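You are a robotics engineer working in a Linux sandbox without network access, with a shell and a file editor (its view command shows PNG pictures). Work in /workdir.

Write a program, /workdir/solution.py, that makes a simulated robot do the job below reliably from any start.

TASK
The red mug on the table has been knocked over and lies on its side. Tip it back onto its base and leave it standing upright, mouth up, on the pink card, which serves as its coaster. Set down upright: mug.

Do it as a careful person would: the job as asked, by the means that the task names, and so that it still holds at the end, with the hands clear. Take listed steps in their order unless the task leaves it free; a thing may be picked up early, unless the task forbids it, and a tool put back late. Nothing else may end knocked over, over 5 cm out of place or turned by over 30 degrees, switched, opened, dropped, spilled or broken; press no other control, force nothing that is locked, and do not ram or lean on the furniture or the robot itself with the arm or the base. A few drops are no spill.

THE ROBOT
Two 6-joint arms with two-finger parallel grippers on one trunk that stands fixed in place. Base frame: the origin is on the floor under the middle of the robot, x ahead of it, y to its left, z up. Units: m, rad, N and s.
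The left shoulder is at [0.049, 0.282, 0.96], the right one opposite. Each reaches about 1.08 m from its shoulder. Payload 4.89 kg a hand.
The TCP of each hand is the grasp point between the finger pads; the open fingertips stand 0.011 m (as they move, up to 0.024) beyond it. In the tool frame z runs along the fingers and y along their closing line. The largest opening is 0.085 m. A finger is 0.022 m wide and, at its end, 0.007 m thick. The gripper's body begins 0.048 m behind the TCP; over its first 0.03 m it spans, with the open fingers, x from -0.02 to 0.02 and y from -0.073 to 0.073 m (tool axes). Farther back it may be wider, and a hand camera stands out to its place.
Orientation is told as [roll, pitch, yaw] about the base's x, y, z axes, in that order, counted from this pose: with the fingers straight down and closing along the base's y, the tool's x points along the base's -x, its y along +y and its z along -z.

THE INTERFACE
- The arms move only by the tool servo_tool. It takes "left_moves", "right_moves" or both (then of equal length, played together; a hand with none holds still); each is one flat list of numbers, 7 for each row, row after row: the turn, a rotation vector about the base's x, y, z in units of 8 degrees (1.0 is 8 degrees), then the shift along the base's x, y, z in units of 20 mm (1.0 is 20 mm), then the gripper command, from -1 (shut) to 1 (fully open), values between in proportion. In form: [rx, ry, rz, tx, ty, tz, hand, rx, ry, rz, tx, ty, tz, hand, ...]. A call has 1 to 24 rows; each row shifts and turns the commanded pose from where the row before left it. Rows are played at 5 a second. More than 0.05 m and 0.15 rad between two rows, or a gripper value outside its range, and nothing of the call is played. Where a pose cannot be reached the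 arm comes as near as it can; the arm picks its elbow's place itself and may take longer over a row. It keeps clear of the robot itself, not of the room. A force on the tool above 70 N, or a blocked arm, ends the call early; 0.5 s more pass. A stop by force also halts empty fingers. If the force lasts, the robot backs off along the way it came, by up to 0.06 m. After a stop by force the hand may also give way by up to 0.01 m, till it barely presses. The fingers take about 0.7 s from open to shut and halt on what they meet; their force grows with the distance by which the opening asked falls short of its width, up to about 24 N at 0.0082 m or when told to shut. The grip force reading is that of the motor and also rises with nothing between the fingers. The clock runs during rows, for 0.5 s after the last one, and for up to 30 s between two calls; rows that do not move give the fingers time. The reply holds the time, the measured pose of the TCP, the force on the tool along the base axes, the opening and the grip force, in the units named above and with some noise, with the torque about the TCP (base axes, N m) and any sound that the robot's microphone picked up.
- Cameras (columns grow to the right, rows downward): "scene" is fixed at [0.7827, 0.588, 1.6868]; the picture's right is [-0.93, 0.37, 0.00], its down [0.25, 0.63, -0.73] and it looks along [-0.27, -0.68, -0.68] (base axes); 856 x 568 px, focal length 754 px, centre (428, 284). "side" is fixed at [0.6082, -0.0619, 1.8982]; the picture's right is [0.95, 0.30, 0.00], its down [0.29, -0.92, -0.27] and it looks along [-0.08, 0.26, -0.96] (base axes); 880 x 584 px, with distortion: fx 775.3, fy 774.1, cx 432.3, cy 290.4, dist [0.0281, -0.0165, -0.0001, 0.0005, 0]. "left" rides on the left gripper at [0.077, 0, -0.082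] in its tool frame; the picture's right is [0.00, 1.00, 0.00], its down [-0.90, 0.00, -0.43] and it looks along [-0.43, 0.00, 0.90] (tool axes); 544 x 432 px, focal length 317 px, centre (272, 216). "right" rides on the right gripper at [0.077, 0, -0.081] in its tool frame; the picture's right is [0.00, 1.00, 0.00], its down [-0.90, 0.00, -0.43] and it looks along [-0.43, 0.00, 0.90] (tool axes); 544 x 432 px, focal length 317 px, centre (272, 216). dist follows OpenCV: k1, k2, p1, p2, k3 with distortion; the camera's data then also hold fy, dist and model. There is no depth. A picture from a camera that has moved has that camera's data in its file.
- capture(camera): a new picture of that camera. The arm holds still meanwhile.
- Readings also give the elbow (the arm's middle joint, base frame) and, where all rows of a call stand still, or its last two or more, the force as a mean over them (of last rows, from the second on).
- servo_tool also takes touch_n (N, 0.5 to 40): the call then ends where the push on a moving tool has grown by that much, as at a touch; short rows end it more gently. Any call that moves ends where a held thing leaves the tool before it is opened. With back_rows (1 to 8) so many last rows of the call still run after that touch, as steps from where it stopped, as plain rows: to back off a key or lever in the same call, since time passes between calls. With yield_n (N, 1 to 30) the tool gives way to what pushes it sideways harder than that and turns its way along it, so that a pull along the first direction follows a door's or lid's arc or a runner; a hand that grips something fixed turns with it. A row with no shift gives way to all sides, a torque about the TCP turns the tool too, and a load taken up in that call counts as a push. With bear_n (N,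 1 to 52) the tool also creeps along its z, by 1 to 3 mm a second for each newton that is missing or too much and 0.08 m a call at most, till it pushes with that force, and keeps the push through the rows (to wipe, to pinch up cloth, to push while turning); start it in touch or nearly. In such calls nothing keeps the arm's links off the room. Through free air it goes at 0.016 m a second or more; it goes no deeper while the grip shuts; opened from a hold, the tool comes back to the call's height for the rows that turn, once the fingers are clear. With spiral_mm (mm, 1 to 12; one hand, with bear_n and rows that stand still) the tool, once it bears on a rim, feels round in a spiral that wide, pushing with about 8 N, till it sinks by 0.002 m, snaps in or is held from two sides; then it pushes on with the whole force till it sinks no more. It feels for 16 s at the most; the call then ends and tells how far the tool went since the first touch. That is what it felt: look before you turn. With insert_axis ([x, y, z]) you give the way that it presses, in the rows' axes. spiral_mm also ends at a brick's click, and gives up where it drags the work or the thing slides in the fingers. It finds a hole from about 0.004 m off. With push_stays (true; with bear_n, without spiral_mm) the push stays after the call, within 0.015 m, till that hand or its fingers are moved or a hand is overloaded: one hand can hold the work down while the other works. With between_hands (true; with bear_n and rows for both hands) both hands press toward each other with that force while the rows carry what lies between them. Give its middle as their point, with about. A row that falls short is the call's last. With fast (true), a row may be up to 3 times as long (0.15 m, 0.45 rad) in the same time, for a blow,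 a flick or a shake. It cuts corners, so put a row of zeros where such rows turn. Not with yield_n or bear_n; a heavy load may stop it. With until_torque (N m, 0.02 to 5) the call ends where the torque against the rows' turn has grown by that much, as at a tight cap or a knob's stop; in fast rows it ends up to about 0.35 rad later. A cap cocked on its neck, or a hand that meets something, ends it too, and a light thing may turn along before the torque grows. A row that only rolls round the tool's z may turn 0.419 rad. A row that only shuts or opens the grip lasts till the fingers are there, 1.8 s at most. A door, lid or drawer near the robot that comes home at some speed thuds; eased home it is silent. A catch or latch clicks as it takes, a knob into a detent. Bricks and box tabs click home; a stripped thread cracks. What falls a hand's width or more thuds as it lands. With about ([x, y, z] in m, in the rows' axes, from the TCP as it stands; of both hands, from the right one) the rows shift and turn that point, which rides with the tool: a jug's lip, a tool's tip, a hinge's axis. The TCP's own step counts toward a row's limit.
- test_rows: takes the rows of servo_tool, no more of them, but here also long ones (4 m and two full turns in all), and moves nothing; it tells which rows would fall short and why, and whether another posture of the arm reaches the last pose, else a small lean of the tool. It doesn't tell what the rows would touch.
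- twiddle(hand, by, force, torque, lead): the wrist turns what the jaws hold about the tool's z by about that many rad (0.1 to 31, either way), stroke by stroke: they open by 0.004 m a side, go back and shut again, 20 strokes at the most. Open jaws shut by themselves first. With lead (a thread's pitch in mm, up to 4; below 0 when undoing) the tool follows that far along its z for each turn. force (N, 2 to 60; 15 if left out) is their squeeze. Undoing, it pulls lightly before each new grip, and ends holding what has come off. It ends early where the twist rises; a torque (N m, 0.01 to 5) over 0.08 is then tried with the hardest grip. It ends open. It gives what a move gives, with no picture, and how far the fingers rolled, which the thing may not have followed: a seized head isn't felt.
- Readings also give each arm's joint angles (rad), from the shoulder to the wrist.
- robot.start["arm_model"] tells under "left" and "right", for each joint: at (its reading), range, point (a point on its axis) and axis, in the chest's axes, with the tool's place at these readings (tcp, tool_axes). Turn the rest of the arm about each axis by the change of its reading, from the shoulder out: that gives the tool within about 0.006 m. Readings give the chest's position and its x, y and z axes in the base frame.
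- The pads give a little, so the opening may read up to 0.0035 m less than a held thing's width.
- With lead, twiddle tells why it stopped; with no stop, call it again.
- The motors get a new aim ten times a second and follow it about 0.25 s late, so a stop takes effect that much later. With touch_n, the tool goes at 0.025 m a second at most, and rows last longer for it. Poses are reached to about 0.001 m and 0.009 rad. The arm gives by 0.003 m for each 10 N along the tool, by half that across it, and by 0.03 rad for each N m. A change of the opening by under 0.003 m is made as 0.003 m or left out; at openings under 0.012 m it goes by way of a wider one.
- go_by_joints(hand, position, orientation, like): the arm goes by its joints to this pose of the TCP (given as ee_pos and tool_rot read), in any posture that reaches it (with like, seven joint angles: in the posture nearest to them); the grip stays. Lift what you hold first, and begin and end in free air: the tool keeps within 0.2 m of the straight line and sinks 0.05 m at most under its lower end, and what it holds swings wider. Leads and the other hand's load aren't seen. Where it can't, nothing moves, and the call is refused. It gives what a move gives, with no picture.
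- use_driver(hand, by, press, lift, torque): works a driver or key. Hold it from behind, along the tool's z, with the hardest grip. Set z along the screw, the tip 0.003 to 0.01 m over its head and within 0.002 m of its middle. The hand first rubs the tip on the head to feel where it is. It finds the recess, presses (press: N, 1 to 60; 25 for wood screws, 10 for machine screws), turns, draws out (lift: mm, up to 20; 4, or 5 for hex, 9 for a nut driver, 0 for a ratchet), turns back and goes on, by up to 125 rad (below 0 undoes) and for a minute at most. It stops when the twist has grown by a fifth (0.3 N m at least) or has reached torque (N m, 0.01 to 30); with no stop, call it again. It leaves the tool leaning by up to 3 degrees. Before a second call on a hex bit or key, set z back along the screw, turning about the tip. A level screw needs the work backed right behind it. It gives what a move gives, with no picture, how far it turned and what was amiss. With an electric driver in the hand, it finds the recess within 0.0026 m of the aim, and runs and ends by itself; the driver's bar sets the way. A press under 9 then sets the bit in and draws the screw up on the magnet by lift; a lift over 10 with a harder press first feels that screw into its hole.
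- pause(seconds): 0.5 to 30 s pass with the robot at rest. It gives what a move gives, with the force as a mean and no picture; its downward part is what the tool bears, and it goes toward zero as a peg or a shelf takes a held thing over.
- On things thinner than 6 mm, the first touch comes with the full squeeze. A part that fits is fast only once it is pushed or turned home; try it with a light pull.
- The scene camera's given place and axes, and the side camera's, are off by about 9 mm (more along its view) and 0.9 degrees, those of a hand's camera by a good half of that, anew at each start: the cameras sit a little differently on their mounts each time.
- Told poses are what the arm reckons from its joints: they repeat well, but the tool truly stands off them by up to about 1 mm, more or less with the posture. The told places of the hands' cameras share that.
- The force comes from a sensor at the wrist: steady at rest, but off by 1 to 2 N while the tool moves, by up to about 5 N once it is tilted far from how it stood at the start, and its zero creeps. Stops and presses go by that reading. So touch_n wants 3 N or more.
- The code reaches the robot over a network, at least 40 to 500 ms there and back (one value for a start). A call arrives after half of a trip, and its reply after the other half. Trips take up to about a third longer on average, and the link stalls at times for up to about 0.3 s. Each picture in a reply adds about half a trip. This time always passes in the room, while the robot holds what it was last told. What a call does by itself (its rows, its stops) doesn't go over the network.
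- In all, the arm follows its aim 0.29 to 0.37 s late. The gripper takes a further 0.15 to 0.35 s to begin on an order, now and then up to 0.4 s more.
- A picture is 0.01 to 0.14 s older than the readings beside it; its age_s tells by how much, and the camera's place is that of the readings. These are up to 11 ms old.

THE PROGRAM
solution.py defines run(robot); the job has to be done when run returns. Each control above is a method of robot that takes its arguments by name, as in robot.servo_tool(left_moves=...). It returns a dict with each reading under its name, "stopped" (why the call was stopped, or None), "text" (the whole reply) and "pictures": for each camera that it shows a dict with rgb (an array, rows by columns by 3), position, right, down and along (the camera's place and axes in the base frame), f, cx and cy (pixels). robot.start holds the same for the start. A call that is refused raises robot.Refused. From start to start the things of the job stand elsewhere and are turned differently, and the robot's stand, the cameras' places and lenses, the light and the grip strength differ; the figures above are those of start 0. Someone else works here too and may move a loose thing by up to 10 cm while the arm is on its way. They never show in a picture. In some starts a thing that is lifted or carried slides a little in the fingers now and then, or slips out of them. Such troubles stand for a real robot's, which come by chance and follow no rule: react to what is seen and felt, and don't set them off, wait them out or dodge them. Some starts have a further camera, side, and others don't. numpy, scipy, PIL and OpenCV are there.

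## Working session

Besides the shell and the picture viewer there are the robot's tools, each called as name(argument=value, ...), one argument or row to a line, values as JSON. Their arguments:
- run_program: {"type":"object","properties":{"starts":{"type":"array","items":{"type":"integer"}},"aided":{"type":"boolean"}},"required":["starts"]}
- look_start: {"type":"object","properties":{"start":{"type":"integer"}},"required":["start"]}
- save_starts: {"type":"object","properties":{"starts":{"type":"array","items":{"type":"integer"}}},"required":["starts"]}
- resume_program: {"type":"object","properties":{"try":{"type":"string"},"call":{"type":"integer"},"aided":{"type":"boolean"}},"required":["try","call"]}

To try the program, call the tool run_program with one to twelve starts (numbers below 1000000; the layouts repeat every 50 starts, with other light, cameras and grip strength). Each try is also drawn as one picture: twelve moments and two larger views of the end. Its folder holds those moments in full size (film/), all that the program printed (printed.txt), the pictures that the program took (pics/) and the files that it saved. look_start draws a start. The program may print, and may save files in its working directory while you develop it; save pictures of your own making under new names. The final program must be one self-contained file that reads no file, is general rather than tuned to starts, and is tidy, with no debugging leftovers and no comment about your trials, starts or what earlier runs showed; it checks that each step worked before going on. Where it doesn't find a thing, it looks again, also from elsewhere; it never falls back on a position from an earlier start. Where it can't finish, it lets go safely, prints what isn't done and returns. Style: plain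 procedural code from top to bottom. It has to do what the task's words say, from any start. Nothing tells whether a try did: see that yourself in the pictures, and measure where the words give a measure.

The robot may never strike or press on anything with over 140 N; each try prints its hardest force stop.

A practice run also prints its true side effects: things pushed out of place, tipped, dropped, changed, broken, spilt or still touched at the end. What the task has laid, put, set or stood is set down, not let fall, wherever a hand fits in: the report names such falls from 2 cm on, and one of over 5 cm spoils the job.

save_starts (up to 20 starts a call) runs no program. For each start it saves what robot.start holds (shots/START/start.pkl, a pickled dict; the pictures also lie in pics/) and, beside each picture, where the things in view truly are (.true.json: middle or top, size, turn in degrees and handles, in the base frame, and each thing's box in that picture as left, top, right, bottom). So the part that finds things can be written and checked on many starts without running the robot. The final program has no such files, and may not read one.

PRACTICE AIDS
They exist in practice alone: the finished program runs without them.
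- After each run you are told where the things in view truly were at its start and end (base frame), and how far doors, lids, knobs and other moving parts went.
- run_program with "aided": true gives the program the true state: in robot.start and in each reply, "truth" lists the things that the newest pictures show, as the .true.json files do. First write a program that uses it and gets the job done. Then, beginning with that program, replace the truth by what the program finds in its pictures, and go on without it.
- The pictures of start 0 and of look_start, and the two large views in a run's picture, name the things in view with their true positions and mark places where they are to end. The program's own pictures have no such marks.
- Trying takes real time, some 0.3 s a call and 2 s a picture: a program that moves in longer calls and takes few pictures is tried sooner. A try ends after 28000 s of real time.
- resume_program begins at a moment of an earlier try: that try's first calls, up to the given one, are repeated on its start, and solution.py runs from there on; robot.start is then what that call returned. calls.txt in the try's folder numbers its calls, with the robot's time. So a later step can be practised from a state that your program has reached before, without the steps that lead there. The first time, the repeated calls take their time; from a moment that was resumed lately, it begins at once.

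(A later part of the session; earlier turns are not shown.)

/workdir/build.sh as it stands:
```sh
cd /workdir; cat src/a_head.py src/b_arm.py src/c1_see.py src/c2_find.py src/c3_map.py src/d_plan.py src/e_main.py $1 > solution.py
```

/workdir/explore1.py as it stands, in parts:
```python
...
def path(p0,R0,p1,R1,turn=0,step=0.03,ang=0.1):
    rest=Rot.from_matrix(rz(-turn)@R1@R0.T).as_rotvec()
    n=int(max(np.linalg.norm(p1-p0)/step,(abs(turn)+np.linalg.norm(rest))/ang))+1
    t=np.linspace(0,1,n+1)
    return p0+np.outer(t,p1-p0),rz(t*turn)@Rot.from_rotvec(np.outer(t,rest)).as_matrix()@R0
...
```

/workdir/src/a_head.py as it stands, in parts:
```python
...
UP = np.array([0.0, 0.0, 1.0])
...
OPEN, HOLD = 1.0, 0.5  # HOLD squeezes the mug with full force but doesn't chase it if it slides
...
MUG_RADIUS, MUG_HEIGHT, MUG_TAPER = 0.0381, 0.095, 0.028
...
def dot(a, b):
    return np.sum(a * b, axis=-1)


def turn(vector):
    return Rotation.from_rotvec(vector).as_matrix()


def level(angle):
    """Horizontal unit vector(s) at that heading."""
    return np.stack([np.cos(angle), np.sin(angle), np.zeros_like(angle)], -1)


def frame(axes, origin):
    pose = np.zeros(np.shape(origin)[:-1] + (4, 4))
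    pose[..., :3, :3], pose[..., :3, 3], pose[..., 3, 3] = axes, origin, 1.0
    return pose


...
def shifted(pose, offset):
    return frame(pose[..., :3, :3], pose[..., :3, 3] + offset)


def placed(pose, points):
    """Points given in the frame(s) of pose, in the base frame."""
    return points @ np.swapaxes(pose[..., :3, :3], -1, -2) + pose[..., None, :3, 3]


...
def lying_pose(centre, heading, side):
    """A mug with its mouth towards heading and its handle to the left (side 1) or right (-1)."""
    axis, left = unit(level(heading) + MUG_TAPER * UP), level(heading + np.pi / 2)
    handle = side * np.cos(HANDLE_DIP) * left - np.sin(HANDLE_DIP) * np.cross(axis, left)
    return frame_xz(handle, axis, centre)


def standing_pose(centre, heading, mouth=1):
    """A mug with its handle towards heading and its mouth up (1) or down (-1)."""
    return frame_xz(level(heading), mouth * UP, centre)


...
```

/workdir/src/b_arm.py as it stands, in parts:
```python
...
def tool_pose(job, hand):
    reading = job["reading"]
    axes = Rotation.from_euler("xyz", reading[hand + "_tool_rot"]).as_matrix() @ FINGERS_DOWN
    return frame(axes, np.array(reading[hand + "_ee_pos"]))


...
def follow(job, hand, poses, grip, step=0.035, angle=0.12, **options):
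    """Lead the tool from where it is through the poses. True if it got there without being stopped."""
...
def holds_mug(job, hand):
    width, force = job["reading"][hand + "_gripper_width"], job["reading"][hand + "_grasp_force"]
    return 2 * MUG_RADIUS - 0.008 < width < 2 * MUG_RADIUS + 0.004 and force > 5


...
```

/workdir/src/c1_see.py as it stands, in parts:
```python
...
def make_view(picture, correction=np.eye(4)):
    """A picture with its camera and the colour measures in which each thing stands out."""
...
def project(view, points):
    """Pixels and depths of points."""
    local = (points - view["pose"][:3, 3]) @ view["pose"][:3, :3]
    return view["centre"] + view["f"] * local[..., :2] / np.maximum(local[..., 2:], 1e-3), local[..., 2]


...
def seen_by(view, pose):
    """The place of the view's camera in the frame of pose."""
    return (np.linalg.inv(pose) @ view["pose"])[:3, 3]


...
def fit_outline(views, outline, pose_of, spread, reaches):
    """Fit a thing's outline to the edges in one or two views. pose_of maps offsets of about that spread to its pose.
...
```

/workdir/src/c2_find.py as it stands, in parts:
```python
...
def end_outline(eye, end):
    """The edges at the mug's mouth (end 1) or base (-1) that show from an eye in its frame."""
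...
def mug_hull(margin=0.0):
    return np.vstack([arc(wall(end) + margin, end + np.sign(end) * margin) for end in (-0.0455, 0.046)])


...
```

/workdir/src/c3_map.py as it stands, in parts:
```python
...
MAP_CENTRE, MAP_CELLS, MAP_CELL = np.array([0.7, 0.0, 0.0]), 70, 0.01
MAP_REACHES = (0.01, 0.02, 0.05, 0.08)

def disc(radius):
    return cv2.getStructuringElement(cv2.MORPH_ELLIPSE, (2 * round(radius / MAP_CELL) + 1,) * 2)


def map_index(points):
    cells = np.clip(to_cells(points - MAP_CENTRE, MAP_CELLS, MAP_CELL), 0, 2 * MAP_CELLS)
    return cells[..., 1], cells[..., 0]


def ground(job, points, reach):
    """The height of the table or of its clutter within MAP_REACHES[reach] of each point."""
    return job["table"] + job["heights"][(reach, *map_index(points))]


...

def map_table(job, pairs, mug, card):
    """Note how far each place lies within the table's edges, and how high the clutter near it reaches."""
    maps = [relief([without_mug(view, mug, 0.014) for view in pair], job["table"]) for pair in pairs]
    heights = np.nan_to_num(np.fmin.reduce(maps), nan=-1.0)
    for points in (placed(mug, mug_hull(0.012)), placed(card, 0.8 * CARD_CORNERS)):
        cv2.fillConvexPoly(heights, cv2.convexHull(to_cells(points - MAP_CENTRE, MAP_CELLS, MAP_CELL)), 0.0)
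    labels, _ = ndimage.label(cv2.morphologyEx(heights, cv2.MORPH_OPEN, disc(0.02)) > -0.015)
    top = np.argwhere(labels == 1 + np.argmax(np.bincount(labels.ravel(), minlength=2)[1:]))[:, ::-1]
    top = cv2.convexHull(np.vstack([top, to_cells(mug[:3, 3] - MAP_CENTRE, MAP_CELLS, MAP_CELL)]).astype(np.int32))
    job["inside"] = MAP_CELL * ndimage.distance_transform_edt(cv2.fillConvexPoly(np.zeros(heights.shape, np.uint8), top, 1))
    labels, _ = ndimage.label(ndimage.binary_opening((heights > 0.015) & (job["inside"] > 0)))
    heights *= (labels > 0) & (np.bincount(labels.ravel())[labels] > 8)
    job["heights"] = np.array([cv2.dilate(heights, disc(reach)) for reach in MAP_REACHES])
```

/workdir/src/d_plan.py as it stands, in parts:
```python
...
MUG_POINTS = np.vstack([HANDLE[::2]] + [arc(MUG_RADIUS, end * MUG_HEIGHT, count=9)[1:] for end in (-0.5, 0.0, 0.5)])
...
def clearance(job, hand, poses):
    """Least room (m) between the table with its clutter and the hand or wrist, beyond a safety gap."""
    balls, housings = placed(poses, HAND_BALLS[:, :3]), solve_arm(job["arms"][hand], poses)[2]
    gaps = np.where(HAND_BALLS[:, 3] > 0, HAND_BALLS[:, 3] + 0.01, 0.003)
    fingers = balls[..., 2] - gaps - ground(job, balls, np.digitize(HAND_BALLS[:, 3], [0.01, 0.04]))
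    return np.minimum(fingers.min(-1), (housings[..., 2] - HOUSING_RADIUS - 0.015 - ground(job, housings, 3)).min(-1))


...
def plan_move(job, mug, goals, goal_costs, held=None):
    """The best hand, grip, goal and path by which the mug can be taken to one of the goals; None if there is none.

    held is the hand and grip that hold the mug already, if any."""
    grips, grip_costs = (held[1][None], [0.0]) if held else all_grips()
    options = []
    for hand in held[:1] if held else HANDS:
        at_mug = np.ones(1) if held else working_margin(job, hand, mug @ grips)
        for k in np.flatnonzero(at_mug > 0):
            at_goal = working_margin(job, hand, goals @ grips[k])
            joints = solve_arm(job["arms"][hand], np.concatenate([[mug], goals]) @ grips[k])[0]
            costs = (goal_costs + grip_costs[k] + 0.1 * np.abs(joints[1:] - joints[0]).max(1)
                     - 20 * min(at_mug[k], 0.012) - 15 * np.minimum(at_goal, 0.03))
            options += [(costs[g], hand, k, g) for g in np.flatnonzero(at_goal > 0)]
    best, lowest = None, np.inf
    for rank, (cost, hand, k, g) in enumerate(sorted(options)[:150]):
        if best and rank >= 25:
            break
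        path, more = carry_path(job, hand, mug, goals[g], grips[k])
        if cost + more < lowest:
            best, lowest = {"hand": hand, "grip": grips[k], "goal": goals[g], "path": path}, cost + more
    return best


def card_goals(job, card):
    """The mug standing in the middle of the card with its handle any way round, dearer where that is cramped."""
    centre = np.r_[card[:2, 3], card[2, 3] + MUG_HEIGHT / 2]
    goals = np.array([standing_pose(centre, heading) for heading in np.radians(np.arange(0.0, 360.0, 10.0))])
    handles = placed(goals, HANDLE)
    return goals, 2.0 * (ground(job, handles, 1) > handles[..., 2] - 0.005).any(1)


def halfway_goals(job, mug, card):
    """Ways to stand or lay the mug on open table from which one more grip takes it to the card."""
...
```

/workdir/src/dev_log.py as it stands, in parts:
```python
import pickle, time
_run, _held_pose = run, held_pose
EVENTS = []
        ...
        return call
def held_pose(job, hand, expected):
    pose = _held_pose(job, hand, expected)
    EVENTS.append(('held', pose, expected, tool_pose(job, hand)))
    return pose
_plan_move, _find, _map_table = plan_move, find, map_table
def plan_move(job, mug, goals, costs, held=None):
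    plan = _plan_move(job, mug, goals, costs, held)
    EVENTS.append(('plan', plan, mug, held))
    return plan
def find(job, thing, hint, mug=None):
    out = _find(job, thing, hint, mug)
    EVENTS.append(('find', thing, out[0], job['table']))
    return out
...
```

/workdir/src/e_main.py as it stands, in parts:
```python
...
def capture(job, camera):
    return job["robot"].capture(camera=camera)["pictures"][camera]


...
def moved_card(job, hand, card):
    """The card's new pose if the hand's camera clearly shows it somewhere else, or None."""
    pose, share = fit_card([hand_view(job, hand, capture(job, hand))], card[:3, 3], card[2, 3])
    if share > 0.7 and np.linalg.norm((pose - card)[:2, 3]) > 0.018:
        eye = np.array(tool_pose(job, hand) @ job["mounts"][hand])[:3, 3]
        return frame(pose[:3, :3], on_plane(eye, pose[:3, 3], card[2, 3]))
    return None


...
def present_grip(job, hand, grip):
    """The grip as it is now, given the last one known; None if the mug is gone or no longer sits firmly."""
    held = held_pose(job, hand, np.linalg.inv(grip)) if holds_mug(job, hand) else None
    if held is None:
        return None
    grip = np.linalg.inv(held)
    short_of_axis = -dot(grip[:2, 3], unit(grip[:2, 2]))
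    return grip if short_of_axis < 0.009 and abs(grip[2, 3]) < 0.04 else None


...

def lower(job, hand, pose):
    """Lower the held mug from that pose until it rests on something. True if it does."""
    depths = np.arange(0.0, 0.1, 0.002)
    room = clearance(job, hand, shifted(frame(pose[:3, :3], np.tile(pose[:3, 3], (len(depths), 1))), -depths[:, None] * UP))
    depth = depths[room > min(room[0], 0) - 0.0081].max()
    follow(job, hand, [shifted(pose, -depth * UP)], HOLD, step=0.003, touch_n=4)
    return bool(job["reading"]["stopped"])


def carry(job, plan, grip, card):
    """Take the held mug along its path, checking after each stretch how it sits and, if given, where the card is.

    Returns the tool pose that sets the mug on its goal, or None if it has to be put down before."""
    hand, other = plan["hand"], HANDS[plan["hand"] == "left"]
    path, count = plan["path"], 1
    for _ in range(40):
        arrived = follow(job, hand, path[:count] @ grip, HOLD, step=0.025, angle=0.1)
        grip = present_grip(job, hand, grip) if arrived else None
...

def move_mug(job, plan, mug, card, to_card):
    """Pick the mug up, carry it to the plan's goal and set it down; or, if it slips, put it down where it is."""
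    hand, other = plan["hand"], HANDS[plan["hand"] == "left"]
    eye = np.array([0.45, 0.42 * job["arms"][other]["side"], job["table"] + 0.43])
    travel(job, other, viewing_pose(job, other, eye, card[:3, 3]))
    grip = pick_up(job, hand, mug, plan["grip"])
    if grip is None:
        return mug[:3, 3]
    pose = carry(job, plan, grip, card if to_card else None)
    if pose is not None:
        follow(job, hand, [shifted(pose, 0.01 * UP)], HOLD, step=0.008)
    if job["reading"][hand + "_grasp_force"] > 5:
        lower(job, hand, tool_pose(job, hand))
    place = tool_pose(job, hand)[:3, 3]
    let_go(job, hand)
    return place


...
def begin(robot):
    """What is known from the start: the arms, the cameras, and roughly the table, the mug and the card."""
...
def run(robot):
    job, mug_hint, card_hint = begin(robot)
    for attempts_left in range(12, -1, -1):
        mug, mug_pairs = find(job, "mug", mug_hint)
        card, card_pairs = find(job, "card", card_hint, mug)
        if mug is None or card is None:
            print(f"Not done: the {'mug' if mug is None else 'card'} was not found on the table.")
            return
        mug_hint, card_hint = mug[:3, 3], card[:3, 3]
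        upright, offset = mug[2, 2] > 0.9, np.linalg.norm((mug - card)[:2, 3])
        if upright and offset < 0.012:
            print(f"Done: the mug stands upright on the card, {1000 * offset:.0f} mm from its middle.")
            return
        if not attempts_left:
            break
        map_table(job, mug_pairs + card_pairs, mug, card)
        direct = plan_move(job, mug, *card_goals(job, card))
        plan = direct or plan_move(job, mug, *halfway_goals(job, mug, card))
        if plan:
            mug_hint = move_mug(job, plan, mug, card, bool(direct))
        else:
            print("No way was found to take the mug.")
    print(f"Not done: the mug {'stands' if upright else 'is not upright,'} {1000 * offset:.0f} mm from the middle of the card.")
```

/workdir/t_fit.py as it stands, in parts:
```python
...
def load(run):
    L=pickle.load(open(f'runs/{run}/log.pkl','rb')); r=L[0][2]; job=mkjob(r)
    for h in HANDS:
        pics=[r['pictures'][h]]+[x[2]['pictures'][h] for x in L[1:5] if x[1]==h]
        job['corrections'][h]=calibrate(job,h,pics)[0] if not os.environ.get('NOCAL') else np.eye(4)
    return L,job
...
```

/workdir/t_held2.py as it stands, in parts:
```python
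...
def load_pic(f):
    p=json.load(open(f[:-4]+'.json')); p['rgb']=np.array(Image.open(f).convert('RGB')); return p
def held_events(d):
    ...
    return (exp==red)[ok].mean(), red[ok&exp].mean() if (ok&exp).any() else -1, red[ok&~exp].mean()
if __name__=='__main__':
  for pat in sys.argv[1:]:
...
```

View /workdir/view/m.png

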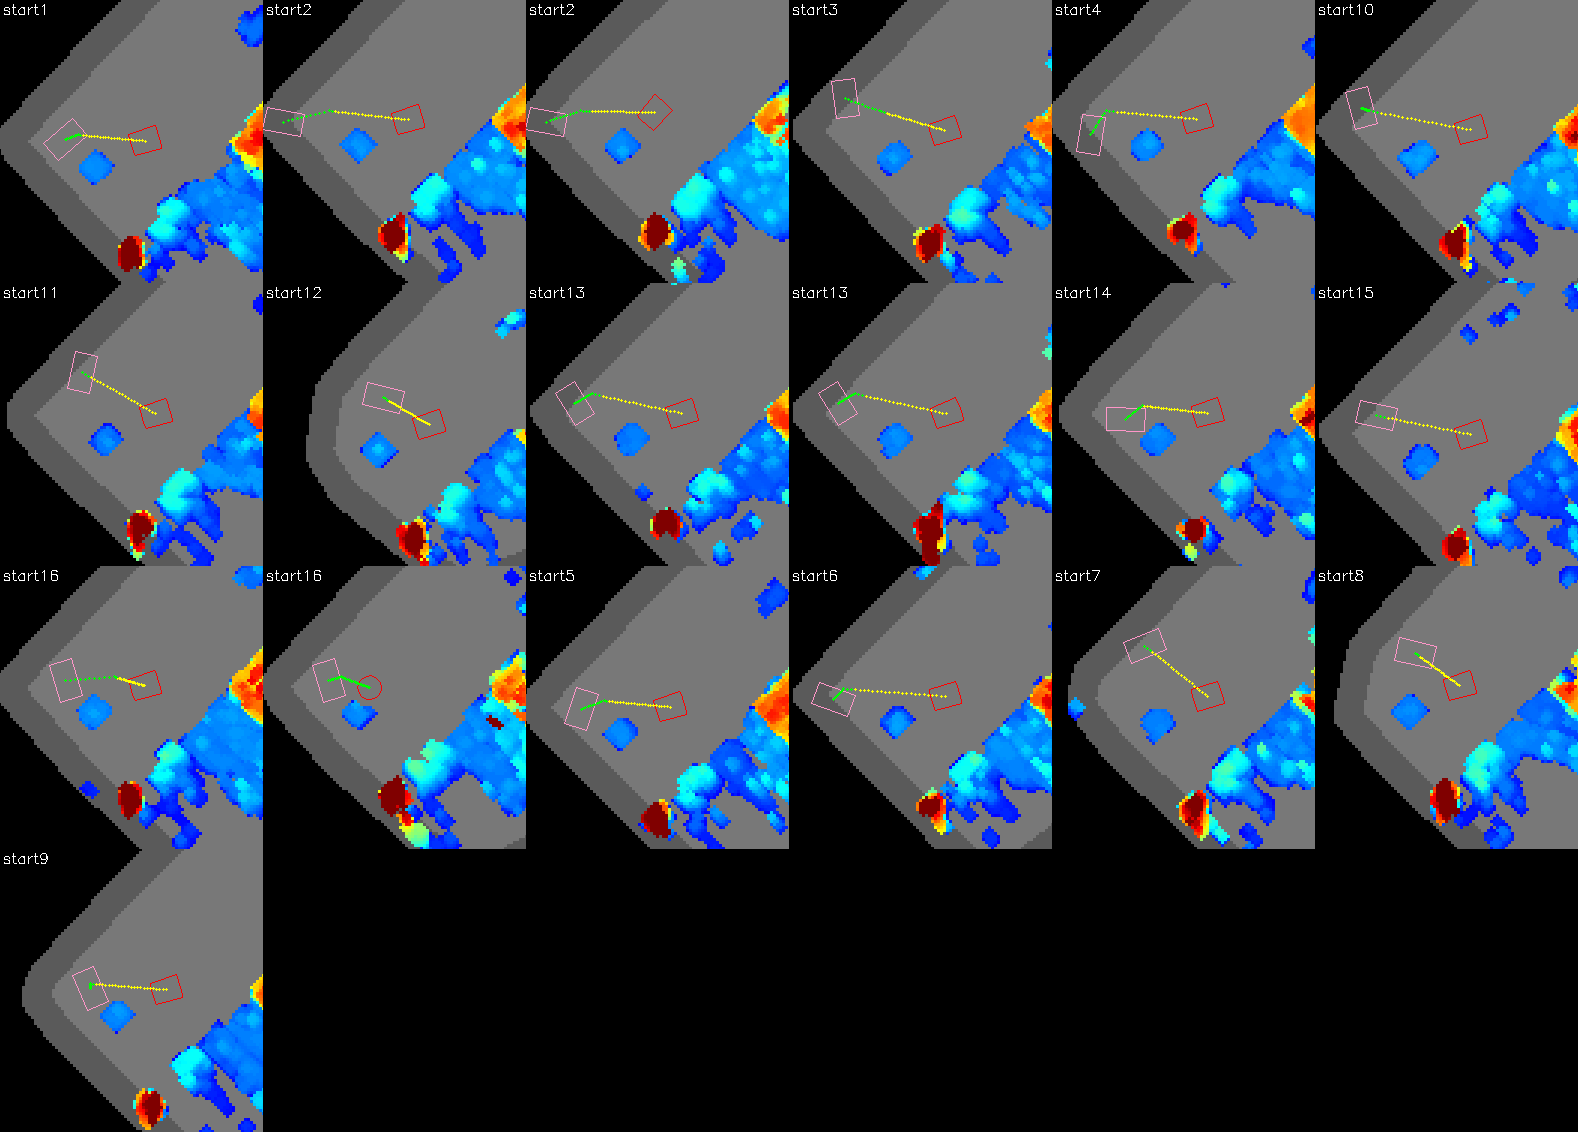

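```bash
cd /workdir && python - <<'EOF'
def sub(f,a,b):
    s=open(f).read(); assert s.count(a)==1,(f,a,s.count(a)); open(f,'w').write(s.replace(a,b))
sub('src/c3_map.py',"MAP_REACHES = (0.01, 0.02, 0.05, 0.08)","MAP_REACHES = (0.0, 0.01, 0.04, 0.07)  # of a fingertip, the mug, the gripper's body and the wrist")
sub('src/c3_map.py','''    heights *= (labels > 0) & (np.bincount(labels.ravel())[labels] > 8)
    job["heights"] = np.array([cv2.dilate(heights, disc(reach)) for reach in MAP_REACHES])
''','''    job["clutter"] = heights * ((labels > 0) & (np.bincount(labels.ravel())[labels] > 8))
''')
sub('src/c3_map.py',"and how high the clutter near it reaches.","and how high its clutter reaches.")
sub('src/c3_map.py',"within MAP_REACHES[reach] of each point.","that each point has to clear, for one of MAP_REACHES.")
sub('src/b_arm.py',"2 * MUG_RADIUS + 0.004","2 * MUG_RADIUS + 0.006")
sub('src/d_plan.py','''    grips, grip_costs = (held''','''    if not len(goals):
        return None
    grips, grip_costs = (held''')
s=open('src/d_plan.py').read().rstrip('\n')+'''


def make_plan(job, mug, card):
    """A move to the card, or else halfway; close to clutter only if there is no other way. None if there is none."""
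    for gap in (0.01, 0.0):
        job["heights"] = np.array([cv2.dilate(job["clutter"], disc(reach + gap)) for reach in MAP_REACHES])
        direct = plan_move(job, mug, *card_goals(job, card))
        plan = direct or plan_move(job, mug, *halfway_goals(job, mug, card))
        if plan:
            return dict(plan, to_card=bool(direct))
    return None
'''
open('src/d_plan.py','w').write(s)
f='src/e_main.py'
sub(f,'''    held = held_pose(job, hand, np.linalg.inv(grip)) if holds_mug(job, hand) else None
    if held is None:
''','''    if not holds_mug(job, hand):
        return None
    view = dict(make_view(capture(job, hand)), pose=job["mounts"][hand] @ job["corrections"][hand])
    held = fit_held_mug(view, np.linalg.inv(grip))
    if held is None:
''')
s=open(f).read()
i,j=s.index('def lower('),s.index('def carry(')
s=s[:i]+'''def set_down(job, hand, expected):
    """Lower what the hand holds until it rests on something, feeling again if that is above the pose expected."""
    poses = np.array([shifted(tool_pose(job, hand), -depth * UP) for depth in np.arange(0.0, 0.1, 0.002)])
    room = clearance(job, hand, poses)
    lowest = poses[room > min(room[0], 0) - 0.009][-1]
    for _ in range(3):
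        if job["reading"][hand + "_grasp_force"] < 5:
            return
        follow(job, hand, [lowest], HOLD, step=0.003, touch_n=4)
        if job["reading"]["stopped"] and (expected is None or tool_pose(job, hand)[2, 3] < expected[2, 3] + 0.005):
            return
    print("The mug is as low as the hand can take it.")


'''+s[j:]
open(f,'w').write(s)
sub(f,"def move_mug(job, plan, mug, card, to_card):\n    \"\"\"Pick the mug up, carry it to the plan's goal and set it down; or, if it slips, put it down where it is.\"\"\"",
"def move_mug(job, plan, mug, card):\n    \"\"\"Pick the mug up and set it down on the plan's goal or, if it slips, where it is. Returns about where that is.\"\"\"")
sub(f,"card if to_card else None","card if plan[\"to_card\"] else None")
sub(f,'''    if job["reading"][hand + "_grasp_force"] > 5:
        lower(job, hand, tool_pose(job, hand))
''','''    set_down(job, hand, pose)
''')
sub(f,'''        direct = plan_move(job, mug, *card_goals(job, card))
        plan = direct or plan_move(job, mug, *halfway_goals(job, mug, card))
        if plan:
            mug_hint = move_mug(job, plan, mug, card, bool(direct))
''','''        plan = make_plan(job, mug, card)
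        if plan:
            mug_hint = move_mug(job, plan, mug, card)
''')
sub(f,"offset < 0.012","offset < 0.01")
sub(f,'eye = np.array(tool_pose(job, hand) @ job["mounts"][hand])[:3, 3]','eye = (tool_pose(job, hand) @ job["mounts"][hand])[:3, 3]')
f='src/dev_log.py'
sub(f,"_run, _held_pose = run, held_pose","_run, _held = run, fit_held_mug")
sub(f,'''def held_pose(job, hand, expected):
    pose = _held_pose(job, hand, expected)
    EVENTS.append(('held', pose, expected, tool_pose(job, hand)))
    return pose
''','''NOW = {}
def fit_held_mug(view, expected):
    pose = _held(view, expected)
    EVENTS.append(('held', pose, expected, tool_pose(NOW['job'], NOW['hand'])))
    return pose
_present_grip = present_grip
def present_grip(job, hand, grip):
    NOW.update(job=job, hand=hand)
    return _present_grip(job, hand, grip)
''')
sub(f,'''def map_table(job, pairs, mug, card):
    _map_table(job, pairs, mug, card)
    EVENTS.append(('map', {k: v for k, v in job.items() if k not in ('robot', 'reading')}, mug, card))
''','''def make_plan(job, mug, card):
    n = len(EVENTS)
    plan = _make_plan(job, mug, card)
    EVENTS.insert(n, ('map', {k: v for k, v in job.items() if k not in ('robot', 'reading')}, mug, card))
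    return plan
''')
sub(f,"_plan_move, _find, _map_table = plan_move, find, map_table","_plan_move, _find, _make_plan = plan_move, find, make_plan")
EOF
cat > src/dev_scr.py <<'EOF'


# scenario tests: first put the mug somewhere awkward or fake a card place, then run the real program
_run2 = _run
def scrambled(robot):
    seed = int(abs(robot.start['left_ee_pos'][0] * 1e4 + robot.start['right_ee_pos'][1] * 1e5) + np.asarray(robot.start['pictures']['scene']['rgb']).sum()) % 100000
    rng = np.random.default_rng(seed)
    job, mh, ch = begin(robot)
    mug, mp = find(job, "mug", mh); card, cp = find(job, "card", ch, mug)
    map_table(job, mp + cp, mug, card); make_plan(job, mug, card)
    kind = KINDS[seed % len(KINDS)]
    if kind == 'card':
        while True:
            fake = shifted(card, rng.uniform(0.04, 0.1) * level(rng.random() * 7))
            if job['inside'][map_index(fake[:3, 3])] > 0.05 and ground(job, fake[:3, 3], 2) <= job['table']: break
        print('SCENARIO card', np.round(fake[:2, 3], 3))
        move_mug(job, make_plan(job, mug, fake), mug, fake)
    else:
        for _ in range(300):
            h = rng.random() * 2 * np.pi
            if kind == 'far':
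                c = mug[:3, 3] + rng.uniform(0.05, 0.1) * level(rng.uniform(-1, 1.3)); goal = lying_pose(c, np.radians(17) + rng.normal() * 0.6, -1 if mug[1, 0] < 0 else 1)
            else:
                t = rng.random(); c = mug[:3, 3] * (1 - t) + t * card[:3, 3] + 0.07 * rng.random() * level(rng.random() * 7)
                if kind == 'lying': c[2] = job['table'] + MUG_RADIUS; goal = lying_pose(c, h, rng.choice([1, -1]))
                else: c[2] = job['table'] + MUG_HEIGHT / 2; goal = standing_pose(c, h, 1 if kind == 'up' else -1)
            if job['inside'][map_index(c)] < 0.06 or (ground(job, placed(goal, MUG_POINTS), 1) > job['table'] + 0.01).any(): continue
            plan = _plan_move(job, mug, goal[None], 0.0)
            if plan: break
        print('SCENARIO', kind, np.round(c, 3), 'axis %.0f' % np.degrees(np.arctan2(goal[1, 2], goal[0, 2])), bool(plan))
        if plan: move_mug(job, dict(plan, to_card=False), mug, card)
    global begin_
    globals()['begin'] = lambda robot: (job, mh, ch)
    _run2(robot)
_run = scrambled
EOF
cat src/dev_log.py src/dev_scr.py > /tmp/tail.py; echo "KINDS=['card','lying','far','down','lying','card','lying']" >> /tmp/tail.py; bash build.sh /tmp/tail.py; python -c "import solution"; python - <<'EOF'
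import sys; sys.path.insert(0,'/workdir')
from t_held2 import *
for d in ['runs/011_start16','runs/010_start2','runs/011_start9']:
    s=''
    for job,hand,f,pose,exp,tool in held_events(d):
        view=S.make_view(load_pic(f)); view['pose']=job['mounts'][hand]@job['corrections'][hand]
        s+='N' if S._held(view,exp) is None else '.'
    print(d,s)
EOF
```

```text
runs/011_start16 ......NNN.....
runs/010_start2 ............
runs/011_start9 ...........
```

run_program(
  starts=[50,51,54,55,56,57,58,59],
  aided=true,
)

```text
start 50: the program ran to its end; ended at 281 s after 159 calls; force stops 0; side effects: none; picture: runs/012_start50/film.png
truly, at the start (base frame, m): mug middle [0.819, 0.055, 0.851], turned -73.0 degrees; job card top [0.48, 0.149, 0.822], turned -30.0 degrees; job card middle [0.48, 0.149, 0.821], turned 155.0 degrees
truly, at the end (base frame, m): mug middle [0.461, 0.146, 0.87], turned -170.0 degrees; job card top [0.479, 0.149, 0.822], turned -29.0 degrees; job card middle [0.479, 0.149, 0.821], turned 156.0 degrees; pronged insert middle [0.651, -0.014, 0.856], slid to 0.0 (shut 0.0, open 0.009); leg block middle [0.651, -0.014, 0.835], turned 135.0 degrees
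truly, parts that move: pronged insert slides from 0 (shut) to 9 (open) mm: 0 at the start, 0 to 0 on the way, 0 at the end; third standing dowel slides from 0 (shut) to 12 (open) mm: 0 at the start, 0 to 0 on the way, 0 at the end; second standing dowel slides from 0 (shut) to 12 (open) mm: 0 at the start, 0 to 0 on the way, 0 at the end; second rail bolt slides from 0 (shut) to 6 (open) mm: 0 at the start, 0 to 0 on the way, 0 at the end; fourth bottom nail slides from 0 (shut) to 12 (open) mm: 0 at the start, 0 to 0 on the way, 0 at the end
SCENARIO down [0.583 0.126 0.867] axis -180 True
Done: the mug stands upright on the card, 1 mm from its middle.

start 51: the program ran to its end; ended at 121 s after 95 calls; force stops 0; side effects: none; picture: runs/012_start51/film.png
truly, at the start (base frame, m): mug middle [0.748, -0.016, 0.851], turned -73.0 degrees; job card top [0.479, 0.005, 0.822], turned 36.0 degrees; pronged insert middle [0.58, -0.085, 0.856], slid to 0.0 (shut 0.0, open 0.009); leg block middle [0.58, -0.085, 0.835], turned 135.0 degrees
truly, at the end (base frame, m): mug middle [0.463, 0.011, 0.87], turned 149.0 degrees; job card top [0.479, 0.005, 0.822], turned 36.0 degrees; pronged insert middle [0.58, -0.085, 0.856], slid to 0.0 (shut 0.0, open 0.009); leg block middle [0.58, -0.085, 0.835], turned 135.0 degrees; job card middle [0.479, 0.005, 0.821], turned -139.0 degrees; glue bottle middle [0.696, -0.364, 0.907], turned -145.0 degrees
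truly, parts that move: pronged insert slides from 0 (shut) to 9 (open) mm: 0 at the start, 0 to 0 on the way, 0 at the end; third standing dowel slides from 0 (shut) to 12 (open) mm: 0 at the start, 0 to 0 on the way, 0 at the end; second standing dowel slides from 0 (shut) to 12 (open) mm: 0 at the start, 0 to 0 on the way, 0 at the end; second rail bolt slides from 0 (shut) to 6 (open) mm: 0 at the start, 0 to 0 on the way, 0 at the end
SCENARIO card [0.537 0.01 ]
The card has been moved.
Done: the mug stands upright on the card, 3 mm from its middle.

start 54: the program ran to its end; ended at 156 s after 116 calls; force stops 0; side effects: none; picture: runs/012_start54/film.png
truly, at the start (base frame, m): mug middle [0.748, 0.055, 0.851], turned -73.0 degrees; job card top [0.39, 0.018, 0.822], turned 76.0 degrees
truly, at the end (base frame, m): mug middle [0.373, 0.023, 0.87], turned 159.0 degrees; job card top [0.39, 0.018, 0.822], turned 75.0 degrees; job card middle [0.39, 0.018, 0.821], turned -100.0 degrees; pronged insert middle [0.58, -0.014, 0.856], slid to 0.0 (shut 0.0, open 0.009); leg block middle [0.58, -0.014, 0.835], turned 135.0 degrees; glue bottle middle [0.696, -0.293, 0.907], turned -145.0 degrees
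truly, parts that move: pronged insert slides from 0 (shut) to 9 (open) mm: 0 at the start, 0 to 0 on the way, 0 at the end; third standing dowel slides from 0 (shut) to 12 (open) mm: 0 at the start, 0 to 0 on the way, 0 at the end; second standing dowel slides from 0 (shut) to 12 (open) mm: 0 at the start, 0 to 0 on the way, 0 at the end; second rail bolt slides from 0 (shut) to 6 (open) mm: 0 at the start, 0 to 0 on the way, 0 at the end; fourth bottom nail slides from 0 (shut) to 12 (open) mm: 0 at the start, 0 to 0 on the way, 0 at the end
SCENARIO lying [ 0.447 -0.03   0.857] axis 91 True
The mug slipped.
Done: the mug stands upright on the card, 2 mm from its middle.

start 55: the program ran to its end; ended at 133 s after 105 calls; force stops 0; side effects: none; picture: runs/012_start55/film.png
truly, at the start (base frame, m): mug middle [0.748, -0.016, 0.851], turned -73.0 degrees; job card top [0.448, -0.007, 0.822], turned -114.0 degrees; job card middle [0.448, -0.007, 0.821], turned 71.0 degrees
truly, at the end (base frame, m): mug middle [0.43, 0.007, 0.87], turned 140.0 degrees; job card top [0.448, -0.007, 0.822], turned -113.0 degrees; pronged insert middle [0.58, -0.085, 0.856], slid to 0.0 (shut 0.0, open 0.009); job card middle [0.448, -0.007, 0.821], turned 72.0 degrees; leg block middle [0.58, -0.085, 0.835], turned 135.0 degrees; glue bottle middle [0.696, -0.364, 0.907], turned -145.0 degrees
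truly, parts that move: pronged insert slides from 0 (shut) to 9 (open) mm: 0 at the start, 0 to 0 on the way, 0 at the end; third standing dowel slides from 0 (shut) to 12 (open) mm: 0 at the start, 0 to 0 on the way, 0 at the end; second standing dowel slides from 0 (shut) to 12 (open) mm: 0 at the start, 0 to 0 on the way, 0 at the end; fourth bottom nail slides from 0 (shut) to 12 (open) mm: 0 at the start, 0 to 0 on the way, 0 at the end; second rail bolt slides from 0 (shut) to 6 (open) mm: 0 at the start, 0 to 0 on the way, 0 at the end
SCENARIO lying [ 0.435 -0.006  0.86 ] axis 173 True
The mug slipped.
Done: the mug stands upright on the card, 5 mm from its middle.

start 56: the program ran to its end; ended at 124 s after 98 calls; force stops 0; side effects: none; picture: runs/012_start56/film.png
truly, at the start (base frame, m): mug middle [0.783, 0.019, 0.851], turned -73.0 degrees; job card top [0.406, 0.024, 0.822], turned 155.0 degrees
truly, at the end (base frame, m): mug middle [0.391, 0.035, 0.87], turned 140.0 degrees; job card top [0.406, 0.024, 0.822], turned 155.0 degrees; job card middle [0.406, 0.024, 0.821], turned -20.0 degrees; pronged insert middle [0.615, -0.05, 0.856], slid to 0.0 (shut 0.0, open 0.009); leg block middle [0.615, -0.05, 0.835], turned 135.0 degrees
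truly, parts that move: pronged insert slides from 0 (shut) to 9 (open) mm: 0 at the start, 0 to 0 on the way, 0 at the end; third standing dowel slides from 0 (shut) to 12 (open) mm: 0 at the start, 0 to 0 on the way, 0 at the end; second standing dowel slides from 0 (shut) to 12 (open) mm: 0 at the start, 0 to 0 on the way, 0 at the end; second rail bolt slides from 0 (shut) to 6 (open) mm: 0 at the start, 0 to 0 on the way, 0 at the end
SCENARIO card [ 0.425 -0.047]
The card has been moved.
Done: the mug stands upright on the card, 2 mm from its middle.

start 57: the program ran to its end; ended at 141 s after 114 calls; force stops 0; side effects: none; picture: runs/012_start57/film.png
truly, at the start (base frame, m): mug middle [0.783, 0.019, 0.851], turned -73.0 degrees; job card top [0.571, 0.204, 0.822], turned 17.0 degrees; job card middle [0.571, 0.204, 0.821], turned -158.0 degrees
truly, at the end (base frame, m): mug middle [0.555, 0.2, 0.87], turned -170.0 degrees; job card top [0.571, 0.204, 0.822], turned 17.0 degrees; pronged insert middle [0.615, -0.05, 0.856], slid to 0.0 (shut 0.0, open 0.009); leg block middle [0.615, -0.05, 0.835], turned 135.0 degrees; job card middle [0.571, 0.204, 0.821], turned -158.0 degrees
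truly, parts that move: pronged insert slides from 0 (shut) to 9 (open) mm: 0 at the start, 0 to 0 on the way, 0 at the end; third standing dowel slides from 0 (shut) to 12 (open) mm: 0 at the start, 0 to 0 on the way, 0 at the end; second standing dowel slides from 0 (shut) to 12 (open) mm: 0 at the start, 0 to 0 on the way, 0 at the end; second rail bolt slides from 0 (shut) to 6 (open) mm: 0 at the start, 0 to 0 on the way, 0 at the end
SCENARIO lying [0.655 0.125 0.86 ] axis -131 True
The mug slipped.
Done: the mug stands upright on the card, 1 mm from its middle.

start 58: the program ran to its end; ended at 185 s after 112 calls; force stops 0; side effects: none; picture: runs/012_start58/film.png
truly, at the start (base frame, m): mug middle [0.748, 0.055, 0.851], turned -73.0 degrees; job card top [0.596, 0.18, 0.822], turned -18.0 degrees; pronged insert middle [0.58, -0.014, 0.856], slid to 0.0 (shut 0.0, open 0.009); leg block middle [0.58, -0.014, 0.835], turned 135.0 degrees; glue bottle middle [0.696, -0.293, 0.907], turned -145.0 degrees
truly, at the end (base frame, m): mug middle [0.579, 0.175, 0.87], turned -170.0 degrees; job card top [0.596, 0.18, 0.822], turned -17.0 degrees; pronged insert middle [0.58, -0.014, 0.856], slid to 0.0 (shut 0.0, open 0.009); leg block middle [0.58, -0.014, 0.835], turned 135.0 degrees; job card middle [0.596, 0.18, 0.821], turned 168.0 degrees; glue bottle middle [0.696, -0.293, 0.907], turned -145.0 degrees
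truly, parts that move: pronged insert slides from 0 (shut) to 9 (open) mm: 0 at the start, 0 to 0 on the way, 0 at the end; third standing dowel slides from 0 (shut) to 12 (open) mm: 0 at the start, 0 to 0 on the way, 0 at the end; second standing dowel slides from 0 (shut) to 12 (open) mm: 0 at the start, 0 to 0 on the way, 0 at the end; second rail bolt slides from 0 (shut) to 6 (open) mm: 0 at the start, 0 to 0 on the way, 0 at the end
SCENARIO lying [0.57  0.17  0.861] axis 142 True
Done: the mug stands upright on the card, 2 mm from its middle.

start 59: the program ran to its end; ended at 153 s after 110 calls; force stops 0; side effects: none; picture: runs/012_start59/film.png
truly, at the start (base frame, m): mug middle [0.819, -0.016, 0.851], turned -73.0 degrees; job card top [0.564, 0.005, 0.822], turned 108.0 degrees
truly, at the end (base frame, m): mug middle [0.55, 0.011, 0.87], turned 159.0 degrees; job card top [0.564, 0.005, 0.822], turned 108.0 degrees; pronged insert middle [0.651, -0.085, 0.856], slid to 0.0 (shut 0.0, open 0.009); leg block middle [0.651, -0.085, 0.835], turned 135.0 degrees; job card middle [0.564, 0.005, 0.821], turned -67.0 degrees; glue bottle middle [0.767, -0.364, 0.907], turned -145.0 degrees
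truly, parts that move: pronged insert slides from 0 (shut) to 9 (open) mm: 0 at the start, 0 to 0 on the way, 0 at the end; third standing dowel slides from 0 (shut) to 12 (open) mm: 0 at the start, 0 to 0 on the way, 0 at the end; second standing dowel slides from 0 (shut) to 12 (open) mm: 0 at the start, 0 to 0 on the way, 0 at the end; second rail bolt slides from 0 (shut) to 6 (open) mm: 0 at the start, 0 to 0 on the way, 0 at the end; fourth bottom nail slides from 0 (shut) to 12 (open) mm: 0 at the start, 0 to 0 on the way, 0 at the end
SCENARIO lying [0.68  0.03  0.862] axis 23 True
The mug slipped.
Done: the mug stands upright on the card, 3 mm from its middle.
```

```bash
cd /workdir && cat > ev2.py <<'EOF'
import sys,glob,pickle,numpy as np
np.set_printoptions(precision=1, suppress=True, linewidth=220)
for pat in sys.argv[1:]:
  for d in sorted(glob.glob(f'runs/{pat}*')):
    E=pickle.load(open(d+'/events.pkl','rb'))
    s='';prev=None;n=0
    for e in E:
        if e[0] in('servo_tool','capture'): n+=1
        if e[0]=='held':
            if e[1] is None: s+=f' None@{n}'; continue
            g=np.linalg.inv(e[1]); m=e[3]@e[1]
            sl=np.degrees(np.arcsin(-g[2,2])); short=-np.dot(g[:2,3],g[:2,2]/np.linalg.norm(g[:2,2]))*1000
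            cur=np.array([short,g[2,3]*1000,sl])
            if prev is None or np.abs(cur-prev).max()>2.5: s+=' (t%.0f: sh %.1f ax %.1f sl %.0f)'%(np.degrees(np.arccos(m[2,2])),*cur)
            else: s+='.'
            prev=cur
        elif e[0]=='servo_tool' and e[3]['stopped'] and 'left the tool' in e[3]['stopped']:
            h=e[2][0].split('_')[0]; s+=f' OUT@{n} z%.3f'%e[3][h+'_ee_pos'][2]; prev=None
        elif e[0]=='plan' and e[1]: s+=' |P'+e[1]['hand'][0]+('h' if e[3] else '') ; prev=None
        elif e[0]=='find' and e[1]=='mug': s+=' [none]' if e[2] is None else ' [%.2f %.2f up%.0f]'%(*e[2][:2,3],e[2][2,2])
        elif e[0]=='servo_tool' and e[3]['stopped']:
            h=e[2][0].split('_')[0]; s+=' touch z%.4f'%(e[3][h+'_ee_pos'][2]) if 'as was asked' in e[3]['stopped'] else ' STOP '+e[3]['stopped']
    print(d[5:],s)
EOF
python ev2.py 012
```

```text
012_start50  [0.81 0.07 up0] |Pl (t86: sh -3.5 ax -2.6 sl -13). (t116: sh 1.7 ax -0.3 sl -19). (t143: sh -5.4 ax -1.9 sl -11). (t173: sh -0.3 ax -0.5 sl -18) touch z0.8695 [0.58 0.13 up-1] |Pl (t175: sh -3.0 ax -7.7 sl -15)...... (t92: sh -0.7 ax -7.6 sl -18) touch z0.8595 [0.63 0.14 up0] |Pl (t90: sh -0.7 ax 5.9 sl 13)......... touch z0.8777 [0.48 0.15 up1]
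012_start51  [0.74 0.00 up0] |Pl |Pl (t90: sh -1.5 ax 5.0 sl 14). |Plh (t105: sh -1.5 ax 4.9 sl 14)......... touch z0.8761 [0.48 0.00 up1]
012_start54  [0.75 0.07 up0] |Pl (t88: sh -0.3 ax -3.9 sl -20)... (t103: sh -3.2 ax -5.0 sl -16) (t104: sh 1.3 ax -3.7 sl -21) None@35 touch z0.8583 [0.44 0.10 up0] |Pl (t91: sh 0.9 ax 5.1 sl 18)... (t71: sh 1.9 ax 5.1 sl 21).... touch z0.8775 [0.39 0.01 up1]
012_start55  [0.74 0.00 up0] |Pl (t87: sh -2.5 ax -3.7 sl -19) None@25 touch z0.8579 [0.74 0.00 up0] |Pl (t90: sh -1.6 ax 4.3 sl 14)........... touch z0.8752 [0.44 -0.00 up1]
012_start56  [0.78 0.03 up0] |Pl |Pl (t90: sh -0.5 ax 5.8 sl 13). |Plh (t98: sh -0.6 ax 5.8 sl 13).......... touch z0.8788 [0.41 0.02 up1]
012_start57  [0.78 0.04 up0] |Pl (t86: sh -4.8 ax -3.0 sl -12) (t92: sh -2.0 ax -1.4 sl -16)..... (t98: sh -0.7 ax -1.5 sl -17) None@39 touch z0.8831 [0.65 0.11 up0] |Pl (t91: sh 0.4 ax 5.6 sl 13). (t76: sh 1.6 ax 5.7 sl 16)... (t13: sh 2.2 ax 9.8 sl 19). touch z0.8825 [0.57 0.20 up1]
012_start58  [0.74 0.07 up0] |Pl (t91: sh -1.7 ax 5.4 sl 13)...... touch z0.8619 [0.57 0.17 up0] |Pl (t90: sh -0.4 ax 2.3 sl 13)....... touch z0.8742 [0.60 0.18 up1]
012_start59  [0.82 0.00 up0] |Pl (t85: sh -0.8 ax -4.3 sl -18) (t84: sh -4.0 ax -6.0 sl -13) None@27 touch z0.8642 [0.76 0.02 up0] |Pl (t91: sh 0.0 ax 6.0 sl 13)............ touch z0.8778 [0.57 0.00 up1]
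```

```bash
cd /workdir && cat > t_held5.py <<'EOF'
from t_held2 import *
import importlib
def rawfit(view,expected):
    end=np.sign(S.dot(view["pose"][:3,3]-expected[:3,3],expected[:3,2])); top=end*S.MUG_HEIGHT/2
    pivot=expected[:3,3]+top*expected[:3,2]
    pose_of=lambda v:S.frame(S.turn(v[3:])@expected[:3,:3],pivot+v[:3]+S.turn(v[3:])@(expected[:3,3]-pivot))
    return (*S.fit_outline([view],lambda eye:S.end_outline(eye,end),pose_of,[0.005,0.001,0.005,0.01,0.05,0.01],(0.012,0.008,0.004,0.002)),end)
def drawheld(job,hand,f,pose,exp,tool):
    p=load_pic(f); view=S.make_view(p); view['pose']=job['mounts'][hand]@job['corrections'][hand]
    im=p['rgb'].copy(); pose,share,end=rawfit(view,exp)
    for c in S.end_outline(S.seen_by(view,pose),end):
        for q in S.project(view,S.placed(pose,c[0]))[0]: cv2.circle(im,tuple(map(int,q)),2,(0,255,255),-1)
    cv2.polylines(im,[cv2.convexHull(S.project(view,S.placed(pose,S.mug_hull()))[0].astype(np.int32))],True,(0,255,0),1)
    cv2.putText(im,'%.2f %s'%(share,'None' if S._held(view,exp) is None else ''),(5,20),0,0.7,(255,255,255),2)
    return im
if __name__=='__main__':
    ims=[]
    for d,ks in (('012_start54',[0,6]),('012_start55',[1]),('012_start57',[8]),('012_start59',[2]),('012_start50',[9])):
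        H=list(held_events('runs/'+d))
        for k in ks: ims.append(drawheld(*H[k]))
    Image.fromarray(np.vstack([np.hstack(ims[:3]),np.hstack(ims[3:])])).save('view/m.png')
EOF
python t_held5.py
```

```text
(no output)
```

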